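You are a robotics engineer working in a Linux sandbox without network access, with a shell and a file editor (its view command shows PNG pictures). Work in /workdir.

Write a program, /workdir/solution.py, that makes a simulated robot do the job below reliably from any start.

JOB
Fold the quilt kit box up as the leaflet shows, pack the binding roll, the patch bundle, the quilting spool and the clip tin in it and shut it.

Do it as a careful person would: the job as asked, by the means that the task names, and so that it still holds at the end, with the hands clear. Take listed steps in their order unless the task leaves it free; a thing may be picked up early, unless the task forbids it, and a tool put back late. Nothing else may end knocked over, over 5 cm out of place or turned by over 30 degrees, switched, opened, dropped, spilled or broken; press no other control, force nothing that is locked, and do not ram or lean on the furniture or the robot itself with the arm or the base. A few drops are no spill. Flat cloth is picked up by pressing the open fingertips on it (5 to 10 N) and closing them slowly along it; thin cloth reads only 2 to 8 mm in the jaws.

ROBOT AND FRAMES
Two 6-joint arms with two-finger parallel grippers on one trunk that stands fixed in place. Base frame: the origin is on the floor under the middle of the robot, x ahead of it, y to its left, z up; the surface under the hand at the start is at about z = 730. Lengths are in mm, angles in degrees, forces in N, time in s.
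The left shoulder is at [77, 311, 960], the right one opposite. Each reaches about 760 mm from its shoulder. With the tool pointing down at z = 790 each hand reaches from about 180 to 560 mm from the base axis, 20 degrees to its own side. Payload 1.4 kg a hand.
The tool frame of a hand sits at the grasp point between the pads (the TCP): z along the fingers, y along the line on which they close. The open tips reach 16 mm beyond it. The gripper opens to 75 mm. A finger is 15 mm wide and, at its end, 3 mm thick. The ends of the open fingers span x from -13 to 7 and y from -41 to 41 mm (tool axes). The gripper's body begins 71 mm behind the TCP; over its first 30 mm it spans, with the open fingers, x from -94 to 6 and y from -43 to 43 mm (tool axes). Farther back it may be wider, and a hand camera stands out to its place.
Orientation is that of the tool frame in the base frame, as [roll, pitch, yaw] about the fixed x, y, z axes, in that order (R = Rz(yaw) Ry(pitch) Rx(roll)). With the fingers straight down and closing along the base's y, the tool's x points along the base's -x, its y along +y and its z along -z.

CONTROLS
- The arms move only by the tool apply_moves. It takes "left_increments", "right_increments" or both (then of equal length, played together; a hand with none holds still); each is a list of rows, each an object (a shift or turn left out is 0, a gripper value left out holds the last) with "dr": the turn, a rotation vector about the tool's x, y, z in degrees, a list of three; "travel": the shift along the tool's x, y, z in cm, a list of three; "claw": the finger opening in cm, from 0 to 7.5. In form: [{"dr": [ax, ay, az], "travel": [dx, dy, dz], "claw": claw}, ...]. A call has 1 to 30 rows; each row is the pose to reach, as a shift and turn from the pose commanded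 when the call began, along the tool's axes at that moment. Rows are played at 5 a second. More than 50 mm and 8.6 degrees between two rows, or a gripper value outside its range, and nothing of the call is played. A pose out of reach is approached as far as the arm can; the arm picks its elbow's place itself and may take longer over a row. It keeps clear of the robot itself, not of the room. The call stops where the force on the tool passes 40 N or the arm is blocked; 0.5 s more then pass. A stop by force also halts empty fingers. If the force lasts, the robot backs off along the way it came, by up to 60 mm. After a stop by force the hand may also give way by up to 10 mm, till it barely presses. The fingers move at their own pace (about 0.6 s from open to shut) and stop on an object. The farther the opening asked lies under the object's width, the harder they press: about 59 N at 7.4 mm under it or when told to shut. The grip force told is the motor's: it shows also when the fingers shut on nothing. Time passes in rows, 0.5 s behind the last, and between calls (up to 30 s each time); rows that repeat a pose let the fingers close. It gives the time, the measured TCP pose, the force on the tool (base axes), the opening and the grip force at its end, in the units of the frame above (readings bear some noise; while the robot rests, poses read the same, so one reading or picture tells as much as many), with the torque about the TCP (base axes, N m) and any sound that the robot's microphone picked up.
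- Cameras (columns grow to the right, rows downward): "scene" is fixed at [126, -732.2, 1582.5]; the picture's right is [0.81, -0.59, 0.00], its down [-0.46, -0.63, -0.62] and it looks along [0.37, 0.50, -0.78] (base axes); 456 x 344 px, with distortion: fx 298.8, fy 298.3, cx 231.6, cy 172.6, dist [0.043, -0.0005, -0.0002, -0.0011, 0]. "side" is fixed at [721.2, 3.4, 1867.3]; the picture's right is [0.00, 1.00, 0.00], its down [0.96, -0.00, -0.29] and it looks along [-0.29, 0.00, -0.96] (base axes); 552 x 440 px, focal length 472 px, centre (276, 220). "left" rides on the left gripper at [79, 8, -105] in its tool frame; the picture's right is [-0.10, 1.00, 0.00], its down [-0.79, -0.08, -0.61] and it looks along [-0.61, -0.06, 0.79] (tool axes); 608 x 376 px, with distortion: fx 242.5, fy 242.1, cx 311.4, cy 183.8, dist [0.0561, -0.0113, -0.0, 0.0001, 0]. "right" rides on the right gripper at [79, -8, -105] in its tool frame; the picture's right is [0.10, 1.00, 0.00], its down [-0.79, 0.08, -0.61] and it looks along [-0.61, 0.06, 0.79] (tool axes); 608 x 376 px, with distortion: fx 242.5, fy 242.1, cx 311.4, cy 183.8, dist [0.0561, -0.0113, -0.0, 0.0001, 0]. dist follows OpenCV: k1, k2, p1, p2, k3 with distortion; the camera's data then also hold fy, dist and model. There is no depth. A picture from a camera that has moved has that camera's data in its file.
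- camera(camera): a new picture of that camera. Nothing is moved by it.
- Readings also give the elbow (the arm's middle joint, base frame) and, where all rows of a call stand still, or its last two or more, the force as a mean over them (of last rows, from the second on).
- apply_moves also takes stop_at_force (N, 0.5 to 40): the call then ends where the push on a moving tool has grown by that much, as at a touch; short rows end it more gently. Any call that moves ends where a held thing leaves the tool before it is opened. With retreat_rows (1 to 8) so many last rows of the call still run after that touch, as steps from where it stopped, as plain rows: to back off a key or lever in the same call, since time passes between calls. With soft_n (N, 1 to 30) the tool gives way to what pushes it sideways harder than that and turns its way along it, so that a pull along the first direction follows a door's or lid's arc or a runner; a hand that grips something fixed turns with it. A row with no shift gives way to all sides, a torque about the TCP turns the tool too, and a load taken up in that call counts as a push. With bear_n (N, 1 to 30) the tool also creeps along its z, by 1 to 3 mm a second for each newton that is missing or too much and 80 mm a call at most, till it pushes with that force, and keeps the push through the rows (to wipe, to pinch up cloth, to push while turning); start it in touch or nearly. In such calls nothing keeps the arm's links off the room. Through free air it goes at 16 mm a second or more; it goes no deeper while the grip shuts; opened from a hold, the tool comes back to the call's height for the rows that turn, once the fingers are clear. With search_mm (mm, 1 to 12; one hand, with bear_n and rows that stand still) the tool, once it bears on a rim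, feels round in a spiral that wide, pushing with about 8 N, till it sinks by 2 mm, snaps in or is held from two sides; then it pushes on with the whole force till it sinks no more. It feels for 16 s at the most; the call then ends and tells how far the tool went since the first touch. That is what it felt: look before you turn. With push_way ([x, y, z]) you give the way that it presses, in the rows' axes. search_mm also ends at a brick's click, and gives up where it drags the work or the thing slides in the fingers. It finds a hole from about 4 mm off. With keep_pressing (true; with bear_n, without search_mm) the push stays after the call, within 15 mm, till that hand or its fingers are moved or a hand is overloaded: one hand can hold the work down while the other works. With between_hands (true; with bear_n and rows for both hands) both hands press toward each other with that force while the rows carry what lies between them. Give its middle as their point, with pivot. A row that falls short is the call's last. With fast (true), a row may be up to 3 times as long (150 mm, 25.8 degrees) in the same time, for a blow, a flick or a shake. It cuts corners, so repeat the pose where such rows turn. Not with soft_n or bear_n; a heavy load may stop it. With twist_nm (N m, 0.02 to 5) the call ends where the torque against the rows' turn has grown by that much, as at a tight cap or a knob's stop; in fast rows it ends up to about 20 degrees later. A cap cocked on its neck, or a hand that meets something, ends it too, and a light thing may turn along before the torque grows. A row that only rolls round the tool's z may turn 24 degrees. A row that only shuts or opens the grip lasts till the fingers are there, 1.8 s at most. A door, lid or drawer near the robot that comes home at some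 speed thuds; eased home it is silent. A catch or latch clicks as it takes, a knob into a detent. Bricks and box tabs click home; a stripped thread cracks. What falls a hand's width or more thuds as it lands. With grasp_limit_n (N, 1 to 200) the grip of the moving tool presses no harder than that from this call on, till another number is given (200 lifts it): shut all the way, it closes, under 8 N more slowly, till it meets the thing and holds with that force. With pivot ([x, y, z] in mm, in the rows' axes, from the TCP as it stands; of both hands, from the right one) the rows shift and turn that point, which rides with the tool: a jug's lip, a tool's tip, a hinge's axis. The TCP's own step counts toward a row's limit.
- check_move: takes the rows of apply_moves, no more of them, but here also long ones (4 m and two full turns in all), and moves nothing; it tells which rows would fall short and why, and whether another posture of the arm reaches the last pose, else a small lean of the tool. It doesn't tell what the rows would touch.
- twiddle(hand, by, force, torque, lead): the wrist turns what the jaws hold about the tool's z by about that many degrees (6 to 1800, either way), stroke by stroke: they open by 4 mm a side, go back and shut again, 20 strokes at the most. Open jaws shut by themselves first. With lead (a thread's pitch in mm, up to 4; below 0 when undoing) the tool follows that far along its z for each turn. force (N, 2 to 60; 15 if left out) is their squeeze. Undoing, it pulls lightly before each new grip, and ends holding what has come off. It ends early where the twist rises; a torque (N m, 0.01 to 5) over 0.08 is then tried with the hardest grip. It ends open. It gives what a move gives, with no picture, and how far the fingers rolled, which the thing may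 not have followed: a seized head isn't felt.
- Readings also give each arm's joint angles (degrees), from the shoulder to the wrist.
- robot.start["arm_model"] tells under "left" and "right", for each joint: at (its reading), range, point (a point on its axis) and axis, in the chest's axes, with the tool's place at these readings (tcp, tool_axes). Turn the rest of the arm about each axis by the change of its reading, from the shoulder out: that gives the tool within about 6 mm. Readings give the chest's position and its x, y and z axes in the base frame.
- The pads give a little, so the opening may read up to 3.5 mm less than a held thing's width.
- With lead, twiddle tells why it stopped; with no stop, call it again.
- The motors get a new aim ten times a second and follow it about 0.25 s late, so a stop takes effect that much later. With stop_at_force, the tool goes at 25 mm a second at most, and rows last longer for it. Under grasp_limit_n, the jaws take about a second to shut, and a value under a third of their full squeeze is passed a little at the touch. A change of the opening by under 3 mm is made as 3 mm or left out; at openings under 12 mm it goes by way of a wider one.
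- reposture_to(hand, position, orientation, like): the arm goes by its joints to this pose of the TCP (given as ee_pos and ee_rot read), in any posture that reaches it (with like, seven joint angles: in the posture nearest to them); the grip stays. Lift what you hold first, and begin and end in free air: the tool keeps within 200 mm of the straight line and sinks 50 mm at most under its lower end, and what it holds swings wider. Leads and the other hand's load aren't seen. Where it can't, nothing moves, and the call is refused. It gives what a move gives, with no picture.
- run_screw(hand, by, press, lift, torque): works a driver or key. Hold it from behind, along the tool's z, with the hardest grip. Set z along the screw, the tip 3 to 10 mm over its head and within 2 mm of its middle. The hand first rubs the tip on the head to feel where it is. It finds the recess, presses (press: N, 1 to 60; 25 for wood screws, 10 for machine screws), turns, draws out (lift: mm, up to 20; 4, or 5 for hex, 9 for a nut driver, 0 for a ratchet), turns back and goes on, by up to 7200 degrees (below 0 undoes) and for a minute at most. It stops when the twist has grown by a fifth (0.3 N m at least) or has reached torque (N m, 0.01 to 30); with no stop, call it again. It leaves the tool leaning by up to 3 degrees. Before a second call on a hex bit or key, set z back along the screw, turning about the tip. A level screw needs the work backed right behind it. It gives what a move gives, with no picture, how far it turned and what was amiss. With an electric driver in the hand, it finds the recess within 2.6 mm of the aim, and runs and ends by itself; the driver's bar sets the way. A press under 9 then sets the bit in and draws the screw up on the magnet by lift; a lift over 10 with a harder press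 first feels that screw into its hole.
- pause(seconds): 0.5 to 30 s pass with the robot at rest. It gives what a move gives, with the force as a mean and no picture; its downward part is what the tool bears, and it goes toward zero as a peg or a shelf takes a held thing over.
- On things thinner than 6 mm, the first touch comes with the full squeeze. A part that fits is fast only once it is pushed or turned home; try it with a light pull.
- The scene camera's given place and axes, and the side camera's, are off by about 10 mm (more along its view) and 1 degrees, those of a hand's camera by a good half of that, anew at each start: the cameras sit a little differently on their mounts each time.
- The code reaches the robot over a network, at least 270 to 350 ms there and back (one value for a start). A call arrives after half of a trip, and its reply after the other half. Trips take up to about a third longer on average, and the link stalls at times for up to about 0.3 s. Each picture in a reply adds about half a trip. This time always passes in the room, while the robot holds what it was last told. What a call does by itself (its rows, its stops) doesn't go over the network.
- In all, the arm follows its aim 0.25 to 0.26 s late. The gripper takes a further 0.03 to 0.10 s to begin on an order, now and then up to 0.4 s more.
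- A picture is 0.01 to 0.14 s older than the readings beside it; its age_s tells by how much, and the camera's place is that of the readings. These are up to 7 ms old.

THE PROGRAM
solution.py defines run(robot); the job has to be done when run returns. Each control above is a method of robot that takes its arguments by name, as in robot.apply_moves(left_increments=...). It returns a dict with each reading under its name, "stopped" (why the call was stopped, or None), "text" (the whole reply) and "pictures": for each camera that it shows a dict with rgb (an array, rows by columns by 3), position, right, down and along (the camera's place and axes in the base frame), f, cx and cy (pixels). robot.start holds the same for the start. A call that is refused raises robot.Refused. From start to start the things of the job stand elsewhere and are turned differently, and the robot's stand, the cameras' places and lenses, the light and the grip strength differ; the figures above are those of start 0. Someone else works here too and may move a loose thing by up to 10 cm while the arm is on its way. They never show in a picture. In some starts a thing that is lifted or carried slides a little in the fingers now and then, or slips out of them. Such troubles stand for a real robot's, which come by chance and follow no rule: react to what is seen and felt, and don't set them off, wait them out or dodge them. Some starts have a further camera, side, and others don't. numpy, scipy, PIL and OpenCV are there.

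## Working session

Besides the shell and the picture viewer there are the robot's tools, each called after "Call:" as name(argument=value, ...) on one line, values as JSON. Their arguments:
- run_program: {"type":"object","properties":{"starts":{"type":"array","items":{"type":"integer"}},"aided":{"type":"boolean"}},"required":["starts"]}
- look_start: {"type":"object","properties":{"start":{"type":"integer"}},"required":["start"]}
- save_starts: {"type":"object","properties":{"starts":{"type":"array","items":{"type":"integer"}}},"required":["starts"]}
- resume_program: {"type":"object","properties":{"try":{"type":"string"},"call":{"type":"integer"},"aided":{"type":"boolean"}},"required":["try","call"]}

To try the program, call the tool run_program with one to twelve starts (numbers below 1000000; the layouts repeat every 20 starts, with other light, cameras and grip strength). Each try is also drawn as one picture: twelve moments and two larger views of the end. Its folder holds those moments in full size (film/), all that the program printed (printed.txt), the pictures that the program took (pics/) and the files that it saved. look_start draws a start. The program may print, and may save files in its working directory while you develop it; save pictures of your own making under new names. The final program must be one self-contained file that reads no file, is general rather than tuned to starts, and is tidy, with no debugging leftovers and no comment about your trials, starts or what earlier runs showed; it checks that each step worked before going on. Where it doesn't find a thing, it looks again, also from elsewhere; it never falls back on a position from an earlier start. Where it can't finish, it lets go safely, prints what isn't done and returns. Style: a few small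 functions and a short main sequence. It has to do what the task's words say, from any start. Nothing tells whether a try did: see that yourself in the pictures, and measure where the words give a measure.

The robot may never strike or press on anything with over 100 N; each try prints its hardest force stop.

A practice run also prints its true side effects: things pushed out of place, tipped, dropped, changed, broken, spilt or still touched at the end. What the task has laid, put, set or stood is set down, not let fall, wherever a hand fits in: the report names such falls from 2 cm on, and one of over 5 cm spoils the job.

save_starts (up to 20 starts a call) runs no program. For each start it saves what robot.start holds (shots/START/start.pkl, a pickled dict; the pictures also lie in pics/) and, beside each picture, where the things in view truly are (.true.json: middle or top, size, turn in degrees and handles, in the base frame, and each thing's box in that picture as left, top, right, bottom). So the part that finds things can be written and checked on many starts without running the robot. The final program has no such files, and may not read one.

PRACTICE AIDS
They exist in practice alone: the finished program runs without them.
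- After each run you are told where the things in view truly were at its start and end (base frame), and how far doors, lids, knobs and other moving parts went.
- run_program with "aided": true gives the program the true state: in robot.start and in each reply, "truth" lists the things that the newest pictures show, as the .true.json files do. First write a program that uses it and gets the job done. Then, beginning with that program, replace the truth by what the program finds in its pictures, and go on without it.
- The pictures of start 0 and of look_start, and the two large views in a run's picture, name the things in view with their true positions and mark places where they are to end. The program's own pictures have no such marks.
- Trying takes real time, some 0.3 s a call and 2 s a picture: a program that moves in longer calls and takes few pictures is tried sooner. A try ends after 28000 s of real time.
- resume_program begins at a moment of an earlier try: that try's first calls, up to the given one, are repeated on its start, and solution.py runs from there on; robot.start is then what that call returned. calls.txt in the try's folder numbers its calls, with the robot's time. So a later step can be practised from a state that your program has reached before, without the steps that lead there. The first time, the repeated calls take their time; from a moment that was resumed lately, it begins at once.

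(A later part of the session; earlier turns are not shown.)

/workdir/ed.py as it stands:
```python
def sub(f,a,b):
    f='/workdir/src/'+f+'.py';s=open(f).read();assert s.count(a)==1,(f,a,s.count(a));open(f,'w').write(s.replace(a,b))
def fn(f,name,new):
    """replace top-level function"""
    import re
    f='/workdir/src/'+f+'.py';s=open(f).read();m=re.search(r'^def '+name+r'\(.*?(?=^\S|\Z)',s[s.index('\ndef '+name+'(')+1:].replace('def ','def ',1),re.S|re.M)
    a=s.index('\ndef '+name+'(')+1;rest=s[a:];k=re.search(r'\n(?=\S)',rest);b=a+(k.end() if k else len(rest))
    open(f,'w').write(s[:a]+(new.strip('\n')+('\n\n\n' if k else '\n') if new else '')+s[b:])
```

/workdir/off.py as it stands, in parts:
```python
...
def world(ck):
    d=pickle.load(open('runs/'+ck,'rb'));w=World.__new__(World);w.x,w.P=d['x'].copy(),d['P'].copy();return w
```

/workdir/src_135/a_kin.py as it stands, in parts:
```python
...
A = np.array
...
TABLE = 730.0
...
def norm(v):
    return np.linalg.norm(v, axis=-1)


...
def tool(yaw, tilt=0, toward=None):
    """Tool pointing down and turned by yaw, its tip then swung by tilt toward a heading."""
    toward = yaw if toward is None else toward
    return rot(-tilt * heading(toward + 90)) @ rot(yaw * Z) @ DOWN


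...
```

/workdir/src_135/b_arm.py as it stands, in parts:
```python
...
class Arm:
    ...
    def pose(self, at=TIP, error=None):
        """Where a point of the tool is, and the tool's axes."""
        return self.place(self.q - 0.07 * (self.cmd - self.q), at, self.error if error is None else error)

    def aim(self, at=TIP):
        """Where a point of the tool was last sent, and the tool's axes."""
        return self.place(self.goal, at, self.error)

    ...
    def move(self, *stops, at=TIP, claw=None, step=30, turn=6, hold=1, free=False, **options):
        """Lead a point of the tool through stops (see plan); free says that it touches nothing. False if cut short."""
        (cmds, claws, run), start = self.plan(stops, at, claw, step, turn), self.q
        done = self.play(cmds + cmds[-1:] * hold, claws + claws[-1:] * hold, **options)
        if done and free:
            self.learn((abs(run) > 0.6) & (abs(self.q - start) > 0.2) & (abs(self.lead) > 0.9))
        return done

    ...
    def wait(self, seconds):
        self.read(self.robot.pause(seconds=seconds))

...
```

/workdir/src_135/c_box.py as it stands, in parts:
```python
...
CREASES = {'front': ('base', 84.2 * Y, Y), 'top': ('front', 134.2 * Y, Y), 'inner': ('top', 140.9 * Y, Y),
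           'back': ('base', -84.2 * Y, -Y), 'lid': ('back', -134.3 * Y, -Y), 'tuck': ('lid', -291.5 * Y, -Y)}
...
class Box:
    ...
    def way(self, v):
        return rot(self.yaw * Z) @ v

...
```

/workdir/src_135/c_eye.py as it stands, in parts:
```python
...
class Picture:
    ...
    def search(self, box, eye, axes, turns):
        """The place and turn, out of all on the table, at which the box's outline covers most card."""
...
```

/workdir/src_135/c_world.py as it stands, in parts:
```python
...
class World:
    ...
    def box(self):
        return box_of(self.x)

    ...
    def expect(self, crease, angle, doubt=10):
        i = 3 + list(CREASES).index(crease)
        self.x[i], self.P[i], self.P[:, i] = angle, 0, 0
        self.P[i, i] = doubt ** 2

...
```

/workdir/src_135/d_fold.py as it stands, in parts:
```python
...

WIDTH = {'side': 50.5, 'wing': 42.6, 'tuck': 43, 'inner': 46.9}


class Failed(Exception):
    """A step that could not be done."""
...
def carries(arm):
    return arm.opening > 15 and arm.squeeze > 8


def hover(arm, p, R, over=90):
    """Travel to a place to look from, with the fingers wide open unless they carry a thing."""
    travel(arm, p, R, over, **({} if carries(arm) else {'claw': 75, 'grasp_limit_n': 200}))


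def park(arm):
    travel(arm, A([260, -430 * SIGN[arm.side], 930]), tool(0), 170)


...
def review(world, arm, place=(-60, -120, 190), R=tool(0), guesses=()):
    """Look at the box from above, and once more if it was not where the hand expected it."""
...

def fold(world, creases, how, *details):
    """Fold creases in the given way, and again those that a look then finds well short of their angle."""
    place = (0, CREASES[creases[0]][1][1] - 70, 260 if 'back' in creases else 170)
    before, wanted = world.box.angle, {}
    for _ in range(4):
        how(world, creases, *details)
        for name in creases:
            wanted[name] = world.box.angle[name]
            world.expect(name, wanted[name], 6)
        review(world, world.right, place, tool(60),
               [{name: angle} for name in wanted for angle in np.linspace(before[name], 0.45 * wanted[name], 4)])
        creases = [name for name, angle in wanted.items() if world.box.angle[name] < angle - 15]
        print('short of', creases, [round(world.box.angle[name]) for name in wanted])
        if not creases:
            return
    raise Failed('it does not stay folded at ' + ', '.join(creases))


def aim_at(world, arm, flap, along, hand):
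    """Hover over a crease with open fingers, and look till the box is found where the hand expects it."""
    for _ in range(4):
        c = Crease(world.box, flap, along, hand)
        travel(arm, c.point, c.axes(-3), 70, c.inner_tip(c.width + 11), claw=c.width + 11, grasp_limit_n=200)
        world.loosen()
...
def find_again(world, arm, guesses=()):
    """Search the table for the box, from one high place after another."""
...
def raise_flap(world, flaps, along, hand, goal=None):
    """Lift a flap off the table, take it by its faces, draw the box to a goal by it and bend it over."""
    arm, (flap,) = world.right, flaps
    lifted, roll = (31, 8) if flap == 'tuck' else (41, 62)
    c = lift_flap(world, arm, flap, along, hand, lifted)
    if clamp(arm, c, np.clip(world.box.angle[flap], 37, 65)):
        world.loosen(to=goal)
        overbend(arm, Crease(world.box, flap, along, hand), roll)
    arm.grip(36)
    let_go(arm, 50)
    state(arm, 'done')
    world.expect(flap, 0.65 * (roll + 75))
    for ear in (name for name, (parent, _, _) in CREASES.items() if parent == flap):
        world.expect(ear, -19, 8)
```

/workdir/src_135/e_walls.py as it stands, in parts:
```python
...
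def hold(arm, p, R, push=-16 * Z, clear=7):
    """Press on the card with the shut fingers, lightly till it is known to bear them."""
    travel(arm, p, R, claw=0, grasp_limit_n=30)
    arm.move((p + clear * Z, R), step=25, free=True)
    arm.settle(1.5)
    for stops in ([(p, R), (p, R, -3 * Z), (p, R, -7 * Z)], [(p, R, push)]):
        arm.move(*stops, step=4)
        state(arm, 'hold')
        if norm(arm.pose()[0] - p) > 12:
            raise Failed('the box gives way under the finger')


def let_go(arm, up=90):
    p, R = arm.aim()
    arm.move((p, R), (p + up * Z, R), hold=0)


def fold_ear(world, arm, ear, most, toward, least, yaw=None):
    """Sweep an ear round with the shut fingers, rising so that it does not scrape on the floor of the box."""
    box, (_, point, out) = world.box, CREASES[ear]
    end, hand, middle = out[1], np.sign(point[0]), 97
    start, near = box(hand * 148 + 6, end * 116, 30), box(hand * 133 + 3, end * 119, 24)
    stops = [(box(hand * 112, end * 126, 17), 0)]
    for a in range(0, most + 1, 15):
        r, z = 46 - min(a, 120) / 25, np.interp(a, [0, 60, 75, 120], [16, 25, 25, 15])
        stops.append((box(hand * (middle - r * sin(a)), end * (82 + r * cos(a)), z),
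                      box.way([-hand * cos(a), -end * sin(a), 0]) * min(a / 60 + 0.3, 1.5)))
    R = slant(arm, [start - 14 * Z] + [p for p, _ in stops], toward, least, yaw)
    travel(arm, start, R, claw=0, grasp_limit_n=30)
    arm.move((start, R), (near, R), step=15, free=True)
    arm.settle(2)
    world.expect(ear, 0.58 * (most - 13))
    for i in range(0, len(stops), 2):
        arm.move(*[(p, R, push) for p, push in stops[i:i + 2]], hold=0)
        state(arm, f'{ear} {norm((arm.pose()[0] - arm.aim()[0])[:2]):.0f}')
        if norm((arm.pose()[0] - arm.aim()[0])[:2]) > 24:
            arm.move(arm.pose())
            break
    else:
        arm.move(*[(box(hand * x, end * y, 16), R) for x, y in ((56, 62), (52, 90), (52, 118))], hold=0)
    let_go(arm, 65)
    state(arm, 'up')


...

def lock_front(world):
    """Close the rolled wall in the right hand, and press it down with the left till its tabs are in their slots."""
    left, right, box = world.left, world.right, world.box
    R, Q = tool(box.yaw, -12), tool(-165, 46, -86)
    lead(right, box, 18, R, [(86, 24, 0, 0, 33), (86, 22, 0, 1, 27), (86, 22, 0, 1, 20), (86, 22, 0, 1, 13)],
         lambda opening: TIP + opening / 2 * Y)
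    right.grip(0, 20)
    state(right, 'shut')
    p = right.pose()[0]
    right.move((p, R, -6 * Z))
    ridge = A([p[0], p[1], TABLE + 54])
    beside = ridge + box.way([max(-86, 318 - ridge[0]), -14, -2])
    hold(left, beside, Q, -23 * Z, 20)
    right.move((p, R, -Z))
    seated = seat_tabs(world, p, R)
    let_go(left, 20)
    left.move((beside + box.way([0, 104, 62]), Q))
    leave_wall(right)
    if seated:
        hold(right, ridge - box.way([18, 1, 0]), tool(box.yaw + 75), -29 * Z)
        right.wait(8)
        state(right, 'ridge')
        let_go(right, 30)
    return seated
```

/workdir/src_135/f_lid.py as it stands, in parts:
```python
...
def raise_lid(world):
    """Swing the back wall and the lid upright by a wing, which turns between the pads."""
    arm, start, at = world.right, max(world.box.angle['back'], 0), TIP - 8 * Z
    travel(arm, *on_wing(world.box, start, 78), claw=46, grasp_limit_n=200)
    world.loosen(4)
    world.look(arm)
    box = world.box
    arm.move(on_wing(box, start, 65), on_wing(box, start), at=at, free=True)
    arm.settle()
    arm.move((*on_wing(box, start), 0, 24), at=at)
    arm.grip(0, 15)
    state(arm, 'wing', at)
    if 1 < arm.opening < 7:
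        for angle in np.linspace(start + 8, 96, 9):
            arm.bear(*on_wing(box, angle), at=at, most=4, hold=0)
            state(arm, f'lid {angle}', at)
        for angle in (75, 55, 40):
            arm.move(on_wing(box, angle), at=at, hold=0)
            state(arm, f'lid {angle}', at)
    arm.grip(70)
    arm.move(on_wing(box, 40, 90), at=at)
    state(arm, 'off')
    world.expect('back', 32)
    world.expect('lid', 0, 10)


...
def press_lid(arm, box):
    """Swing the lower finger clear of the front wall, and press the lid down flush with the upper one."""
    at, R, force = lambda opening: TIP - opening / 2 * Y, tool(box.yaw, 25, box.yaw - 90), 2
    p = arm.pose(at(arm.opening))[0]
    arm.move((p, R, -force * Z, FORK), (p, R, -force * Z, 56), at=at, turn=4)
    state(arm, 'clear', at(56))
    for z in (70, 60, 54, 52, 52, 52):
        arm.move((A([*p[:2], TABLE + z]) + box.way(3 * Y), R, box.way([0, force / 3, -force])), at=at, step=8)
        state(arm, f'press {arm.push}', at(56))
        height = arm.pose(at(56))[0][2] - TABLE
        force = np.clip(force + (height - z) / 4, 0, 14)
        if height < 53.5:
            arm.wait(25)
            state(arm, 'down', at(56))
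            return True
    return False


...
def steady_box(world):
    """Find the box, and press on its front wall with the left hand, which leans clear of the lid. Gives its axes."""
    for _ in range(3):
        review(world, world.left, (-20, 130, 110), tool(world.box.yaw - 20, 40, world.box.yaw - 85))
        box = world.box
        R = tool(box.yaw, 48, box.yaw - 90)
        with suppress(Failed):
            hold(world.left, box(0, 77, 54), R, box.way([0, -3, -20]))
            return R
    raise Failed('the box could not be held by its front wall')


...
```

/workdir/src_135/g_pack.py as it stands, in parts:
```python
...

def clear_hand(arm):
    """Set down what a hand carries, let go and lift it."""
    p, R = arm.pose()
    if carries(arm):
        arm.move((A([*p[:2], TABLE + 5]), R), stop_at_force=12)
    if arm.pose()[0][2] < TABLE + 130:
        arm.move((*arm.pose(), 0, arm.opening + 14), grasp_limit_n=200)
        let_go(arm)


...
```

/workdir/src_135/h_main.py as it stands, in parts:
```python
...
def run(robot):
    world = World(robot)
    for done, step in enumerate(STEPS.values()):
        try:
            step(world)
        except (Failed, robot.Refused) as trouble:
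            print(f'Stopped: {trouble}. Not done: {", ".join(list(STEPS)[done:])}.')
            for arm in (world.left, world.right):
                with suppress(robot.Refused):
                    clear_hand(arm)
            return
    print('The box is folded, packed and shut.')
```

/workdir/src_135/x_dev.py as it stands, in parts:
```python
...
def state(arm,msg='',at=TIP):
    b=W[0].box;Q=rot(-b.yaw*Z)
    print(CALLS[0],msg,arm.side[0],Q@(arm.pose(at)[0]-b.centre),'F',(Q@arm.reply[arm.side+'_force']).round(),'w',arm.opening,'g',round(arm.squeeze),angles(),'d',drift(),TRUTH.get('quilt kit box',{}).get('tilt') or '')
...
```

View /workdir/runs/135_start4106/film.png

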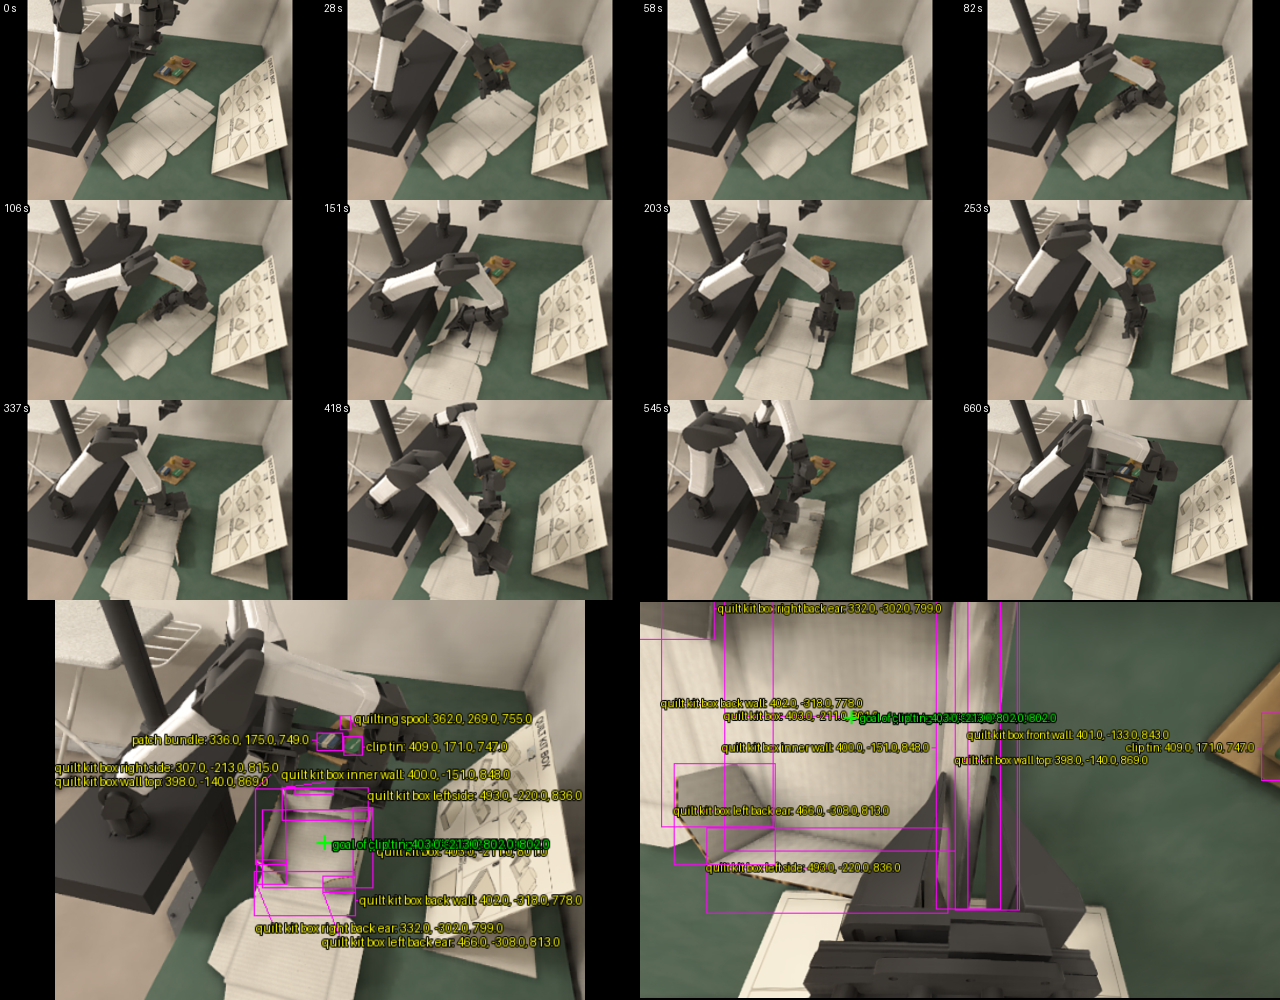

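```bash
cd /workdir && cat > t.py <<'E'
from ed import *
sub('d_fold',"""WIDTH = {'side': 50.5, 'wing': 42.6, 'tuck': 43, 'inner': 46.9}
""","""WIDTH = {'side': 50.5, 'wing': 42.6, 'tuck': 43, 'inner': 46.9}
REST = {'side': 89, 'wing': 89, 'tuck': 54, 'back ear': 62, 'front ear': 79.5, 'back': 32}  # once sprung back
""")
fn('d_fold','fold','''def fold(world, creases, how, *details):
    """Fold creases in the given way, and again those that a look then finds well short of their angle."""
    place = (0, CREASES[creases[0]][1][1] - 70, 260 if 'back' in creases else 170)
    before, wanted = world.box.angle, {name: REST[name.strip('+-')] for name in creases}
    for _ in range(4):
        try:
            how(world, creases, *details)
        except Failed as trouble:
            print(f'Trying again: {trouble}.')
            clear_hands(world)
            park(world.left)
            find_again(world, world.right)
            continue
        for name in creases:
            world.expect(name, wanted[name], 6)
        review(world, world.right, place, tool(60),
               [{name: angle} for name in wanted for angle in np.linspace(before[name], 0.45 * wanted[name], 4)])
        creases = [name for name, angle in wanted.items() if world.box.angle[name] < angle - 15]
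        print('short of', creases, [round(world.box.angle[name]) for name in wanted])
        if not creases:
            return
    raise Failed('it does not stay folded at ' + ', '.join(creases))
''')
fn('g_pack','clear_hand','')
fn('e_walls','let_go','')
sub('d_fold','''def hover(arm''','''def let_go(arm, up=90):
    p, R = arm.aim()
    arm.move((p, R), (p + up * Z, R), hold=0)


def clear_hand(arm, opening):
    """Set down what a hand carries, open it and lift it."""
    p, R = arm.pose()
    if carries(arm):
        arm.move((A([*p[:2], TABLE + 5]), R), stop_at_force=12)
    if arm.pose()[0][2] < TABLE + 130 or arm.opening < 15:
        arm.move((*arm.pose(), 0, opening), grasp_limit_n=200)
        let_go(arm)


def clear_hands(world):
    for arm in (world.left, world.right):
        with suppress(world.robot.Refused):
            clear_hand(arm, 75)


def hover(arm''')
sub('g_pack',"    clear_hand(arm)\n","    clear_hand(arm, arm.opening + 14)\n")
sub('h_main',"""            for arm in (world.left, world.right):
                with suppress(robot.Refused):
                    clear_hand(arm)
""","""            clear_hands(world)
""")
sub('d_fold',"    world.expect(flap, 0.65 * (roll + 75))\n","")
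sub('f_lid',"    world.expect('back', 32)\n","")
sub('e_walls',"    world.expect(ear, 0.58 * (most - 13))\n","")
sub('e_walls',"""    for stops in ([(p, R), (p, R, -3 * Z), (p, R, -7 * Z)], [(p, R, push)]):
        arm.move(*stops, step=4)
        state(arm, 'hold')
        if norm(arm.pose()[0] - p) > 12:""","""    for forces, give in (([0, -3 * Z, -7 * Z], 12), ([push], 17)):
        arm.move(*[(p, R, force) for force in forces], step=4)
        state(arm, f'hold {norm(arm.pose()[0] - p):.0f}')
        if norm(arm.pose()[0] - p) > give:""")
sub('e_walls',"""    hold(left, beside, Q, -23 * Z, 20)
""","""    with suppress(Failed):
        hold(left, beside, Q, -23 * Z, 20)
""")
sub('e_walls',"""        hold(right, ridge - box.way([18, 1, 0]), tool(box.yaw + 75), -29 * Z)
        right.wait(8)
        state(right, 'ridge')
        let_go(right, 30)
    return seated""","""        press_home(right, ridge - box.way([18, 1, 0]), tool(box.yaw + 75))
    return seated""")
sub('e_walls','''def lock_front(world):''','''def press_home(arm, p, R):
    """Bear on the top of the locked wall till its creases have set."""
    with suppress(Failed):
        hold(arm, p, R, -29 * Z)
        arm.wait(8)
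    state(arm, 'ridge')
    let_go(arm, 30)


def lock_front(world):''')
sub('f_lid','''"""Swing the lower finger clear of the front wall, and press the lid down flush with the upper one."""''',
 '''"""Swing the lower finger clear of the front wall, and press the lid flush with the other till its creases set."""''')
E
python3 t.py && grep -h "hold [lr]" runs/13[23]*/out.txt | wc -l; python3 - <<'E'
import glob,re
# hold deviations in lock_front: movement between the two stages
for f in sorted(glob.glob('/workdir/runs/13[23]*/out.txt')):
    L=[list(map(float,re.search(r'hold [lr] \[(.*?)\]',l)[1].split())) for l in open(f) if re.search(r' hold [lr] ',l)]
    print(f[-12:-8],[round(sum((a-b)**2 for a,b in zip(p,q))**.5) for p,q in zip(L[::2],L[1::2])],end='; ')
E
```

```text
178
3000 [3, 8, 5, 3]; 3002 [1, 6, 5, 3]; 3004 [0, 1, 7, 3, 2]; 3005 [1, 1, 2, 1]; 3007 [2, 7, 4, 2]; 3011 [0, 2, 1, 1, 1]; 3013 [2, 7, 4, 2]; 3016 [1, 6, 5, 2]; 3018 [3, 9, 2, 2]; 3019 [2, 6, 3, 2]; 3001 [0, 1, 6, 4, 2]; 3003 [2, 6, 6, 1]; 3006 [2, 10, 3, 2]; 3008 [3]; 3009 [1, 6, 3, 2]; 3010 [1, 5, 3, 2]; 3012 [2, 6, 5, 2]; 3014 [3, 6, 5, 2]; 3015 [3, 8, 4, 2]; 3017 [2, 9, 5, 2]; 3025 [1, 6, 5, 3]; 3031 [0, 2, 7, 4, 2]; 
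```

```bash
cd /workdir && ls && diff -r src src_135 | head -200
```

```text
__pycache__
an1.py
an2.py
an3.py
an4.py
an5.py
an6.py
avg.png
bodyfit.py
clear.py
e.py
e2.py
ed.py
fin.py
final_125.py
final_135.py
kin.py
lay.py
lg.py
lg2.py
lg3.py
lib0.py
lib1.py
m.jpg
m.png
m1.txt
m2.png
m_shut.txt
main.txt
mk.sh
mont.py
mv.py
off.py
p.sh
peek.txt
pics
q.sh
r.sh
rect.py
rect2.py
rl.sh
rs.sh
runs
shots
solution.py
src
src_135
src_ctx17
start0
t.py
t2.py
t3.py
tk.py
top.py
truthlib.py
vis0.py
diff -r src/d_fold.py src_135/d_fold.py
6d5
< REST = {'side': 89, 'wing': 89, 'tuck': 54, 'back ear': 62, 'front ear': 79.5, 'back': 32}  # once sprung back
51,71d49
< def let_go(arm, up=90):
<     p, R = arm.aim()
<     arm.move((p, R), (p + up * Z, R), hold=0)
< 
< 
< def clear_hand(arm, opening):
<     """Set down what a hand carries, open it and lift it."""
<     p, R = arm.pose()
<     if carries(arm):
<         arm.move((A([*p[:2], TABLE + 5]), R), stop_at_force=12)
<     if arm.pose()[0][2] < TABLE + 130 or arm.opening < 15:
<         arm.move((*arm.pose(), 0, opening), grasp_limit_n=200)
<         let_go(arm)
< 
< 
< def clear_hands(world):
<     for arm in (world.left, world.right):
<         with suppress(world.robot.Refused):
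<             clear_hand(arm, 75)
< 
< 
104c82
<     before, wanted = world.box.angle, {name: REST[name.strip('+-')] for name in creases}
---
>     before, wanted = world.box.angle, {}
106,113c84
<         try:
<             how(world, creases, *details)
<         except Failed as trouble:
<             print(f'Trying again: {trouble}.')
<             clear_hands(world)
<             park(world.left)
<             find_again(world, world.right)
<             continue
---
>         how(world, creases, *details)
114a86
>             wanted[name] = world.box.angle[name]
234a207
>     world.expect(flap, 0.65 * (roll + 75))
diff -r src/e_walls.py src_135/e_walls.py
15,18c15,18
<     for forces, give in (([0, -3 * Z, -7 * Z], 12), ([push], 17)):
<         arm.move(*[(p, R, force) for force in forces], step=4)
<         state(arm, f'hold {norm(arm.pose()[0] - p):.0f}')
<         if norm(arm.pose()[0] - p) > give:
---
>     for stops in ([(p, R), (p, R, -3 * Z), (p, R, -7 * Z)], [(p, R, push)]):
>         arm.move(*stops, step=4)
>         state(arm, 'hold')
>         if norm(arm.pose()[0] - p) > 12:
21a22,26
> def let_go(arm, up=90):
>     p, R = arm.aim()
>     arm.move((p, R), (p + up * Z, R), hold=0)
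> 
> 
35a41
>     world.expect(ear, 0.58 * (most - 13))
163,171d168
< def press_home(arm, p, R):
<     """Bear on the top of the locked wall till its creases have set."""
<     with suppress(Failed):
<         hold(arm, p, R, -29 * Z)
<         arm.wait(8)
<     state(arm, 'ridge')
<     let_go(arm, 30)
< 
< 
184,185c181
<     with suppress(Failed):
<         hold(left, beside, Q, -23 * Z, 20)
---
>     hold(left, beside, Q, -23 * Z, 20)
192c188,191
<         press_home(right, ridge - box.way([18, 1, 0]), tool(box.yaw + 75))
---
>         hold(right, ridge - box.way([18, 1, 0]), tool(box.yaw + 75), -29 * Z)
>         right.wait(8)
>         state(right, 'ridge')
>         let_go(right, 30)
diff -r src/f_lid.py src_135/f_lid.py
90a91
>     world.expect('back', 32)
149c150
<     """Swing the lower finger clear of the front wall, and press the lid flush with the other till its creases set."""
---
>     """Swing the lower finger clear of the front wall, and press the lid down flush with the upper one."""
diff -r src/g_pack.py src_135/g_pack.py
94a95,104
> def clear_hand(arm):
>     """Set down what a hand carries, let go and lift it."""
>     p, R = arm.pose()
>     if carries(arm):
>         arm.move((A([*p[:2], TABLE + 5]), R), stop_at_force=12)
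>     if arm.pose()[0][2] < TABLE + 130:
>         arm.move((*arm.pose(), 0, arm.opening + 14), grasp_limit_n=200)
>         let_go(arm)
> 
> 
110c120
<     clear_hand(arm, arm.opening + 14)
---
>     clear_hand(arm)
diff -r src/h_main.py src_135/h_main.py
138c138,140
<             clear_hands(world)
---
>             for arm in (world.left, world.right):
>                 with suppress(robot.Refused):
>                     clear_hand(arm)
```

```bash
cd /workdir && python3 fin.py; wc -l solution.py; awk 'length>120' solution.py; grep -n "print(" solution.py; cat src/d_fold.py; cat src/h_main.py
```

```text
1609 lines; long: [] ["print(f'Trying again: {trouble}.')", 'print(f\'Stopped: {trouble}. Not done: {", ".join(list(STEPS)', "print('The box is folded, packed and shut.')"]
1608 solution.py
815:            print(f'Trying again: {trouble}.')
1605:            print(f'Stopped: {trouble}. Not done: {", ".join(list(STEPS)[done:])}.')
1608:    print('The box is folded, packed and shut.')


# ---- Folding flaps and ears ----

WIDTH = {'side': 50.5, 'wing': 42.6, 'tuck': 43, 'inner': 46.9}
REST = {'side': 89, 'wing': 89, 'tuck': 54, 'back ear': 62, 'front ear': 79.5, 'back': 32}  # once sprung back


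class Failed(Exception):
    """A step that could not be done."""


class Crease:
    """Tool poses about a crease that lies on the table: one finger inside it, the other beyond its flap."""

    def __init__(self, box, flap, along, hand):
        _, point, out = CREASES[flap]
        self.out, self.hand = box.way(out), hand
        self.axis = np.cross(self.out, Z)
        self.point = box(*point) + CARD * Z + along * self.axis
        self.width = WIDTH[flap.strip('+-')]

    def axes(self, roll):
        y = self.hand * self.out
        return rot(self.axis * roll) @ np.c_[np.cross(Z, y), y, -Z]

    def inner_tip(self, opening):
        return TIP - self.hand * opening / 2 * Y

    def spot(self, angle, r):
        """A point on the flap's outer face when it stands at an angle."""
        return self.point - CARD / 2 * Z + rot(self.axis * angle) @ (r * self.out - CARD / 2 * Z)

    def most_roll(self, arm, p, at, most):
        return next((roll for roll in range(most, 10, -2) if arm.solve(p, self.axes(roll), at)[1] > 3), 10)


def travel(arm, p, R, over=90, at=TIP, **options):
    """Go up, across and to the place above a point."""
    p0, R0 = arm.aim(at)
    up = max(TABLE + over - p0[2], 0) * Z
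    arm.move((p0 + up, R0), (A([p[0], p[1], max(TABLE + over, p[2])]), R), at=at, step=45, turn=7.5,
             free=True, **options)
    arm.restart()


def carries(arm):
    return arm.opening > 15 and arm.squeeze > 8


def let_go(arm, up=90):
    p, R = arm.aim()
    arm.move((p, R), (p + up * Z, R), hold=0)


def clear_hand(arm, opening):
    """Set down what a hand carries, open it and lift it."""
    p, R = arm.pose()
    if carries(arm):
        arm.move((A([*p[:2], TABLE + 5]), R), stop_at_force=12)
    if arm.pose()[0][2] < TABLE + 130 or arm.opening < 15:
        arm.move((*arm.pose(), 0, opening), grasp_limit_n=200)
        let_go(arm)


def clear_hands(world):
    for arm in (world.left, world.right):
        with suppress(world.robot.Refused):
            clear_hand(arm, 75)


def hover(arm, p, R, over=90):
    """Travel to a place to look from, with the fingers wide open unless they carry a thing."""
    travel(arm, p, R, over, **({} if carries(arm) else {'claw': 75, 'grasp_limit_n': 200}))


def park(arm):
    travel(arm, A([260, -430 * SIGN[arm.side], 930]), tool(0), 170)


def survey(world, arm, views):
    """Look at the box from several sides, which also shows how the arm and its camera are off."""
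    for place, R in views:
        hover(arm, in_reach(world.box(*place)), R, 110)
        if not world.look(arm):
            find_again(world, arm)


def review(world, arm, place=(-60, -120, 190), R=tool(0), guesses=()):
    """Look at the box from above, and once more if it was not where the hand expected it."""
    for _ in range(2):
        before = world.box
        hover(arm, before(*place), R)
        world.loosen()
        if not world.look(arm, guesses=guesses):
            find_again(world, arm, guesses)
        elif norm(world.box.centre - before.centre) < 15:
            return


def fold(world, creases, how, *details):
    """Fold creases in the given way, and again those that a look then finds well short of their angle."""
    place = (0, CREASES[creases[0]][1][1] - 70, 260 if 'back' in creases else 170)
    before, wanted = world.box.angle, {name: REST[name.strip('+-')] for name in creases}
    for _ in range(4):
        try:
            how(world, creases, *details)
        except Failed as trouble:
            print(f'Trying again: {trouble}.')
            clear_hands(world)
            park(world.left)
            find_again(world, world.right)
            continue
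        for name in creases:
            world.expect(name, wanted[name], 6)
        review(world, world.right, place, tool(60),
               [{name: angle} for name in wanted for angle in np.linspace(before[name], 0.45 * wanted[name], 4)])
        creases = [name for name, angle in wanted.items() if world.box.angle[name] < angle - 15]
        print('short of', creases, [round(world.box.angle[name]) for name in wanted])
        if not creases:
            return
    raise Failed('it does not stay folded at ' + ', '.join(creases))


def aim_at(world, arm, flap, along, hand):
    """Hover over a crease with open fingers, and look till the box is found where the hand expects it."""
    for _ in range(4):
        c = Crease(world.box, flap, along, hand)
        travel(arm, c.point, c.axes(-3), 70, c.inner_tip(c.width + 11), claw=c.width + 11, grasp_limit_n=200)
        world.loosen()
        if not world.look(arm):
            find_again(world, arm)
        elif norm(Crease(world.box, flap, along, hand).point - c.point) < 20:
            return Crease(world.box, flap, along, hand)
    raise Failed('the box does not stay in sight')


def in_reach(p):
    return np.clip(p, [290, -480, TABLE], [440, 480, TABLE + 300])


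def find_again(world, arm, guesses=()):
    """Search the table for the box, from one high place after another."""
    views = {'right': ((-90, 0, 0), (-60, -110, 0), (-40, 70, -30)), 'left': ((-70, 170, -45), (-20, 200, -80))}
    for x, y, yaw in views[arm.side]:
        hover(arm, in_reach(world.box(x, y, 200)), tool(yaw))
        if world.look(arm, True, guesses):
            return
    raise Failed('the box is not to be seen')


def pinch(arm, c, stroke):
    """Press one fingertip on a flap's root and close the other on its edge, by so much at the most."""
    wide, root = c.width + 11, c.point - 4 * c.out
    arm.move((root + 8 * Z, c.axes(-3)), at=c.inner_tip(wide), step=20, free=True)
    arm.settle()
    arm.move((root, c.axes(-3)), (root, c.axes(-3), -20 * Z), at=c.inner_tip(wide), step=3)
    arm.move((root, c.axes(-3), -21 * Z - 4.5 * c.out), at=c.inner_tip(c.width), claw=c.width - stroke, hold=6,
             grasp_limit_n=15)
    state(arm, 'pinch', c.inner_tip(arm.opening))


def tip_up(arm, c, most):
    """Roll the hand about the pinched flap's root, and let the flap go."""
    wide, root, push = c.width + 11, c.point - 4 * c.out, arm.push
    for roll in np.linspace(0, c.most_roll(arm, root, c.inner_tip(arm.opening), most), 4)[1:]:
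        if not arm.move((root, c.axes(roll), push), at=c.inner_tip(arm.opening), turn=3, hold=0):
            break
    state(arm, f'roll {roll:.0f}', c.inner_tip(arm.opening))
    arm.move((root, arm.aim()[1], push / 3, wide), (root + 10 * Z, c.axes(0), 0, wide), at=c.inner_tip, hold=0,
             grasp_limit_n=200)


def clamp(arm, c, angle):
    """Shut on a half raised flap, rising so that its edge stays put on the pad."""
    deep, root, R = c.width * sin(min(angle, 42)) - 5, c.point - 2 * c.out, c.axes(0)

    def stop(a, more=0):
        return root + (c.width * sin(a) - deep) * Z, R, -Z * (not more), deep * cos(a) / sin(a) + more

    wide = c.width * cos(angle) + 17
    arm.move((stop(angle)[0] + 7 * Z, R, 0, wide), at=c.inner_tip, step=20, free=True)
    arm.settle()
    arm.move((stop(angle)[0] - Z, R, 0, wide), stop(angle, 7), *map(stop, np.linspace(angle + 6, atan(deep, 12), 6)),
             at=c.inner_tip, grasp_limit_n=60)
    arm.move(stop(90)[:3], claw=0, step=3, hold=4)
    state(arm, f'clamp {angle:.0f}')
    return 1 < arm.opening < 7


def overbend(arm, c, roll):
    """Keep a flap that is held by its faces bent far over, so that it springs back no farther than upright."""
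    hinge = c.point - CARD / 2 * Z
    at = TIP + (arm.pose()[0] - hinge)[2] * Z
    shift = next((d for d in range(0, 80, 5) if arm.solve(hinge + d * c.out, c.axes(roll), at)[1] > 2), 80)
    nearer = hinge + shift * c.out
    arm.move((hinge + Z, c.axes(0)), at=at, step=15, turn=3)
    state(arm, 'dragged', at)
    arm.move((hinge, c.axes(0.25 * roll), -Z), (nearer, c.axes(0.73 * roll), -2 * Z),
             (nearer, c.axes(roll), -5 * Z), at=at, step=12, turn=4)
    state(arm, f'bend {roll} {norm(nearer-hinge):.0f}', at)
    arm.wait(20)
    state(arm, 'held', at)
    arm.move((nearer + Z, c.axes(roll / 2)), (hinge + 2 * Z, c.axes(roll / 6)), (hinge + Z, c.axes(0)),
             at=at, step=12, turn=5)
    arm.settle(2)
    state(arm, 'back', at)


def lift_flap(world, arm, flap, along, hand, goal):
    """Tip a flap up stroke by stroke till it rests at an angle. Leaves the hand above it."""
    for _ in range(12):
        c = aim_at(world, arm, flap, along, hand)
        angle = world.box.angle[flap]
        if angle > goal:
            return c
        pinch(arm, c, 9.5 if flap == 'inner' else 24)
        tip_up(arm, c, int(min(1.7 * goal + 18 - angle, 48)))
        world.expect(flap, angle + 12)
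        goal -= 3 * (angle > goal - 8)
    raise Failed(f'the {flap} does not come up')


def raise_flap(world, flaps, along, hand, goal=None):
    """Lift a flap off the table, take it by its faces, draw the box to a goal by it and bend it over."""
    arm, (flap,) = world.right, flaps
    lifted, roll = (31, 8) if flap == 'tuck' else (41, 62)
    c = lift_flap(world, arm, flap, along, hand, lifted)
    if clamp(arm, c, np.clip(world.box.angle[flap], 37, 65)):
        world.loosen(to=goal)
        overbend(arm, Crease(world.box, flap, along, hand), roll)
    arm.grip(36)
    let_go(arm, 50)
    state(arm, 'done')
    for ear in (name for name, (parent, _, _) in CREASES.items() if parent == flap):
        world.expect(ear, -19, 8)


# ---- The job ----

def make_room(world, arm):
    """Slide the blank away from the robot till the hand gets at its near side."""
    for _ in range(4):
        lack = 248 - world.box(-125, -20, 0)[0]
        if lack < 4:
            return
        p, R = world.box(20, -70, CARD), tool(80)
        hold(arm, p, R, -8 * Z)
        for force in np.arange(2, 12):
            arm.move((p + lack * X, R, A([force, 0, -8])), step=4)
            state(arm, f'slide {force:.0f}')
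            if arm.pose()[0][0] > p[0] + lack - 3:
                break
        arm.move(arm.pose())
        let_go(arm)
        world.x[:2] += lack, 0
        review(world, arm)


def fold_sides(world):
    """Find the blank, draw it to where both hands reach it, and stand its sides up."""
    arm = world.right
    travel(arm, A([300, -300, 950]), tool(0), 170)
    limit = free_limit(world)
    park(world.left)
    find_again(world, arm)
    survey(world, arm, [((-70, -30, 120), tool(75)), ((-30, 60, 110), tool(-70, 25, 10)),
                        ((-50, -70, 110), tool(10, 30, 80)), ((-30, 10, 110), tool(-30, 25, -60))])
    zero()
    make_room(world, arm)
    y = min(-220, max(world.box.centre[1], limit - 220))
    fold(world, ['side-'], raise_flap, -20, 1, Box([368, y], 0))
    fold(world, ['side+'], raise_flap, 5, -1, Box([382, y], 0))


def sweep_back_ears(world, ears):
    """The left hand holds the box down while the right one turns the ears in."""
    make_room(world, world.right)
    left, p = world.left, world.box(0, 40, CARD)
    hold(left, p, slant(left, [p], -70, 35))
    for ear in ears:
        toward, yaw = (74, -70) if '+' in ear else (90, -60)
        fold_ear(world, world.right, ear, 120, toward, 15, yaw)
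    let_go(left)
    left.move((world.box(0, 190, 120), left.aim()[1]))


def sweep_front_ears(world, ears):
    """The right hand holds the box and a side while the left one turns its ear in."""
    left, right = world.left, world.right
    make_room(world, right)
    for ear in ears:
        hand, toward, yaw = (1, -55, None) if '+' in ear else (-1, -90, 37)
        straddle(right, world.box, hand)
        fold_ear(world, left, ear, 150, toward, 20, yaw)
        release(right, hand)
    left.move((world.box(0, 260, 130), left.aim()[1]))


def fold_ears(world):
    """Give the inner wall a first bend, so that a finger gets under it later, and turn the four ears in."""
    left, right = world.left, world.right
    lift_flap(world, right, 'inner', -25, 1, 26)
    travel(right, world.box(-20, -200, 130), tool(0))
    survey(world, left, [((-90, 190, 170), tool(-30, 10, -60)), ((-30, 170, 120), tool(30, 30, -70)),
                         ((-20, 190, 120), tool(-80, 25, -50)), ((-60, 120, 120), tool(0, 35, -90))])
    fold(world, ['back ear+', 'back ear-'], sweep_back_ears)
    fold(world, ['front ear-', 'front ear+'], sweep_front_ears)


def fold_front(world):
    """Stand the front wall up, and roll the inner wall over it till its tabs click into the floor."""
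    for _ in range(4):
        straddle(world.right, world.box, 1)
        rolled = roll_front(world)
        held = rolled and take_over(world)
        back_off(world.left)
        mark(world, 'over')
        if held and lock_front(world):
            for crease in ('front', 'top', 'inner', 'side+', 'side-', 'front ear+', 'front ear-'):
                world.expect(crease, 89.5, 0.5)
            review(world, world.right)
            return
        if not rolled:
            release(world.right, 1)
        for crease, angle in (('front', 50), ('top', 5), ('inner', 38)):
            world.expect(crease, angle, 12)
        review(world, world.right, (0, 0, 190), tool(60), [{'front': 10}, {'top': 20, 'inner': 80}])
    raise Failed('the front wall does not lock')


def fold_lid_flaps(world):
    """Draw the box toward the things, and stand the lid's wings and its tuck up."""
    arm, limit = world.right, free_limit(world)
    park(world.left)
    shift_box(world, arm, Box([np.clip(world.box.centre[0], 360, 370), min(-150, limit - 145)], 0))
    leave_wall(arm)
    for flap, along, hand in (('wing-', 0, -1), ('wing+', 0, 1), ('tuck', 20, -1)):
        fold(world, [flap], raise_flap, along, hand)


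def raise_back(world, _, goal):
    left = world.left
    shift_box(world, left, goal, -60, 15)
    left.move((*left.pose(), -8 * Z))
    hover(world.right, world.box(-60, -120, 190), tool(0))
    world.look(world.right)
    flatten_ear(world, -1)
    flatten_ear(world, 1)
    raise_lid(world)
    leave_wall(left)
    travel(left, world.box(0, 200, 130), tool(-30))


def fold_back(world):
    """Draw the box within the left hand's reach, and raise its back wall and lid."""
    goal = Box([np.clip(world.box.centre[0], 364, 370), min(-115, free_limit(world) - 100)], 0)
    fold(world, ['back'], raise_back, goal)
    park(world.right)


STEPS = {'stand the sides up': fold_sides, 'turn the ears in': fold_ears, 'lock the front wall': fold_front,
         'fold the flaps of the lid': fold_lid_flaps, 'raise the back wall': fold_back, 'pack the things': pack,
         'shut the lid': shut_lid}


def run(robot):
    world = World(robot)
    for done, step in enumerate(STEPS.values()):
        try:
            step(world)
        except (Failed, robot.Refused) as trouble:
            print(f'Stopped: {trouble}. Not done: {", ".join(list(STEPS)[done:])}.')
            clear_hands(world)
            return
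    print('The box is folded, packed and shut.')
```

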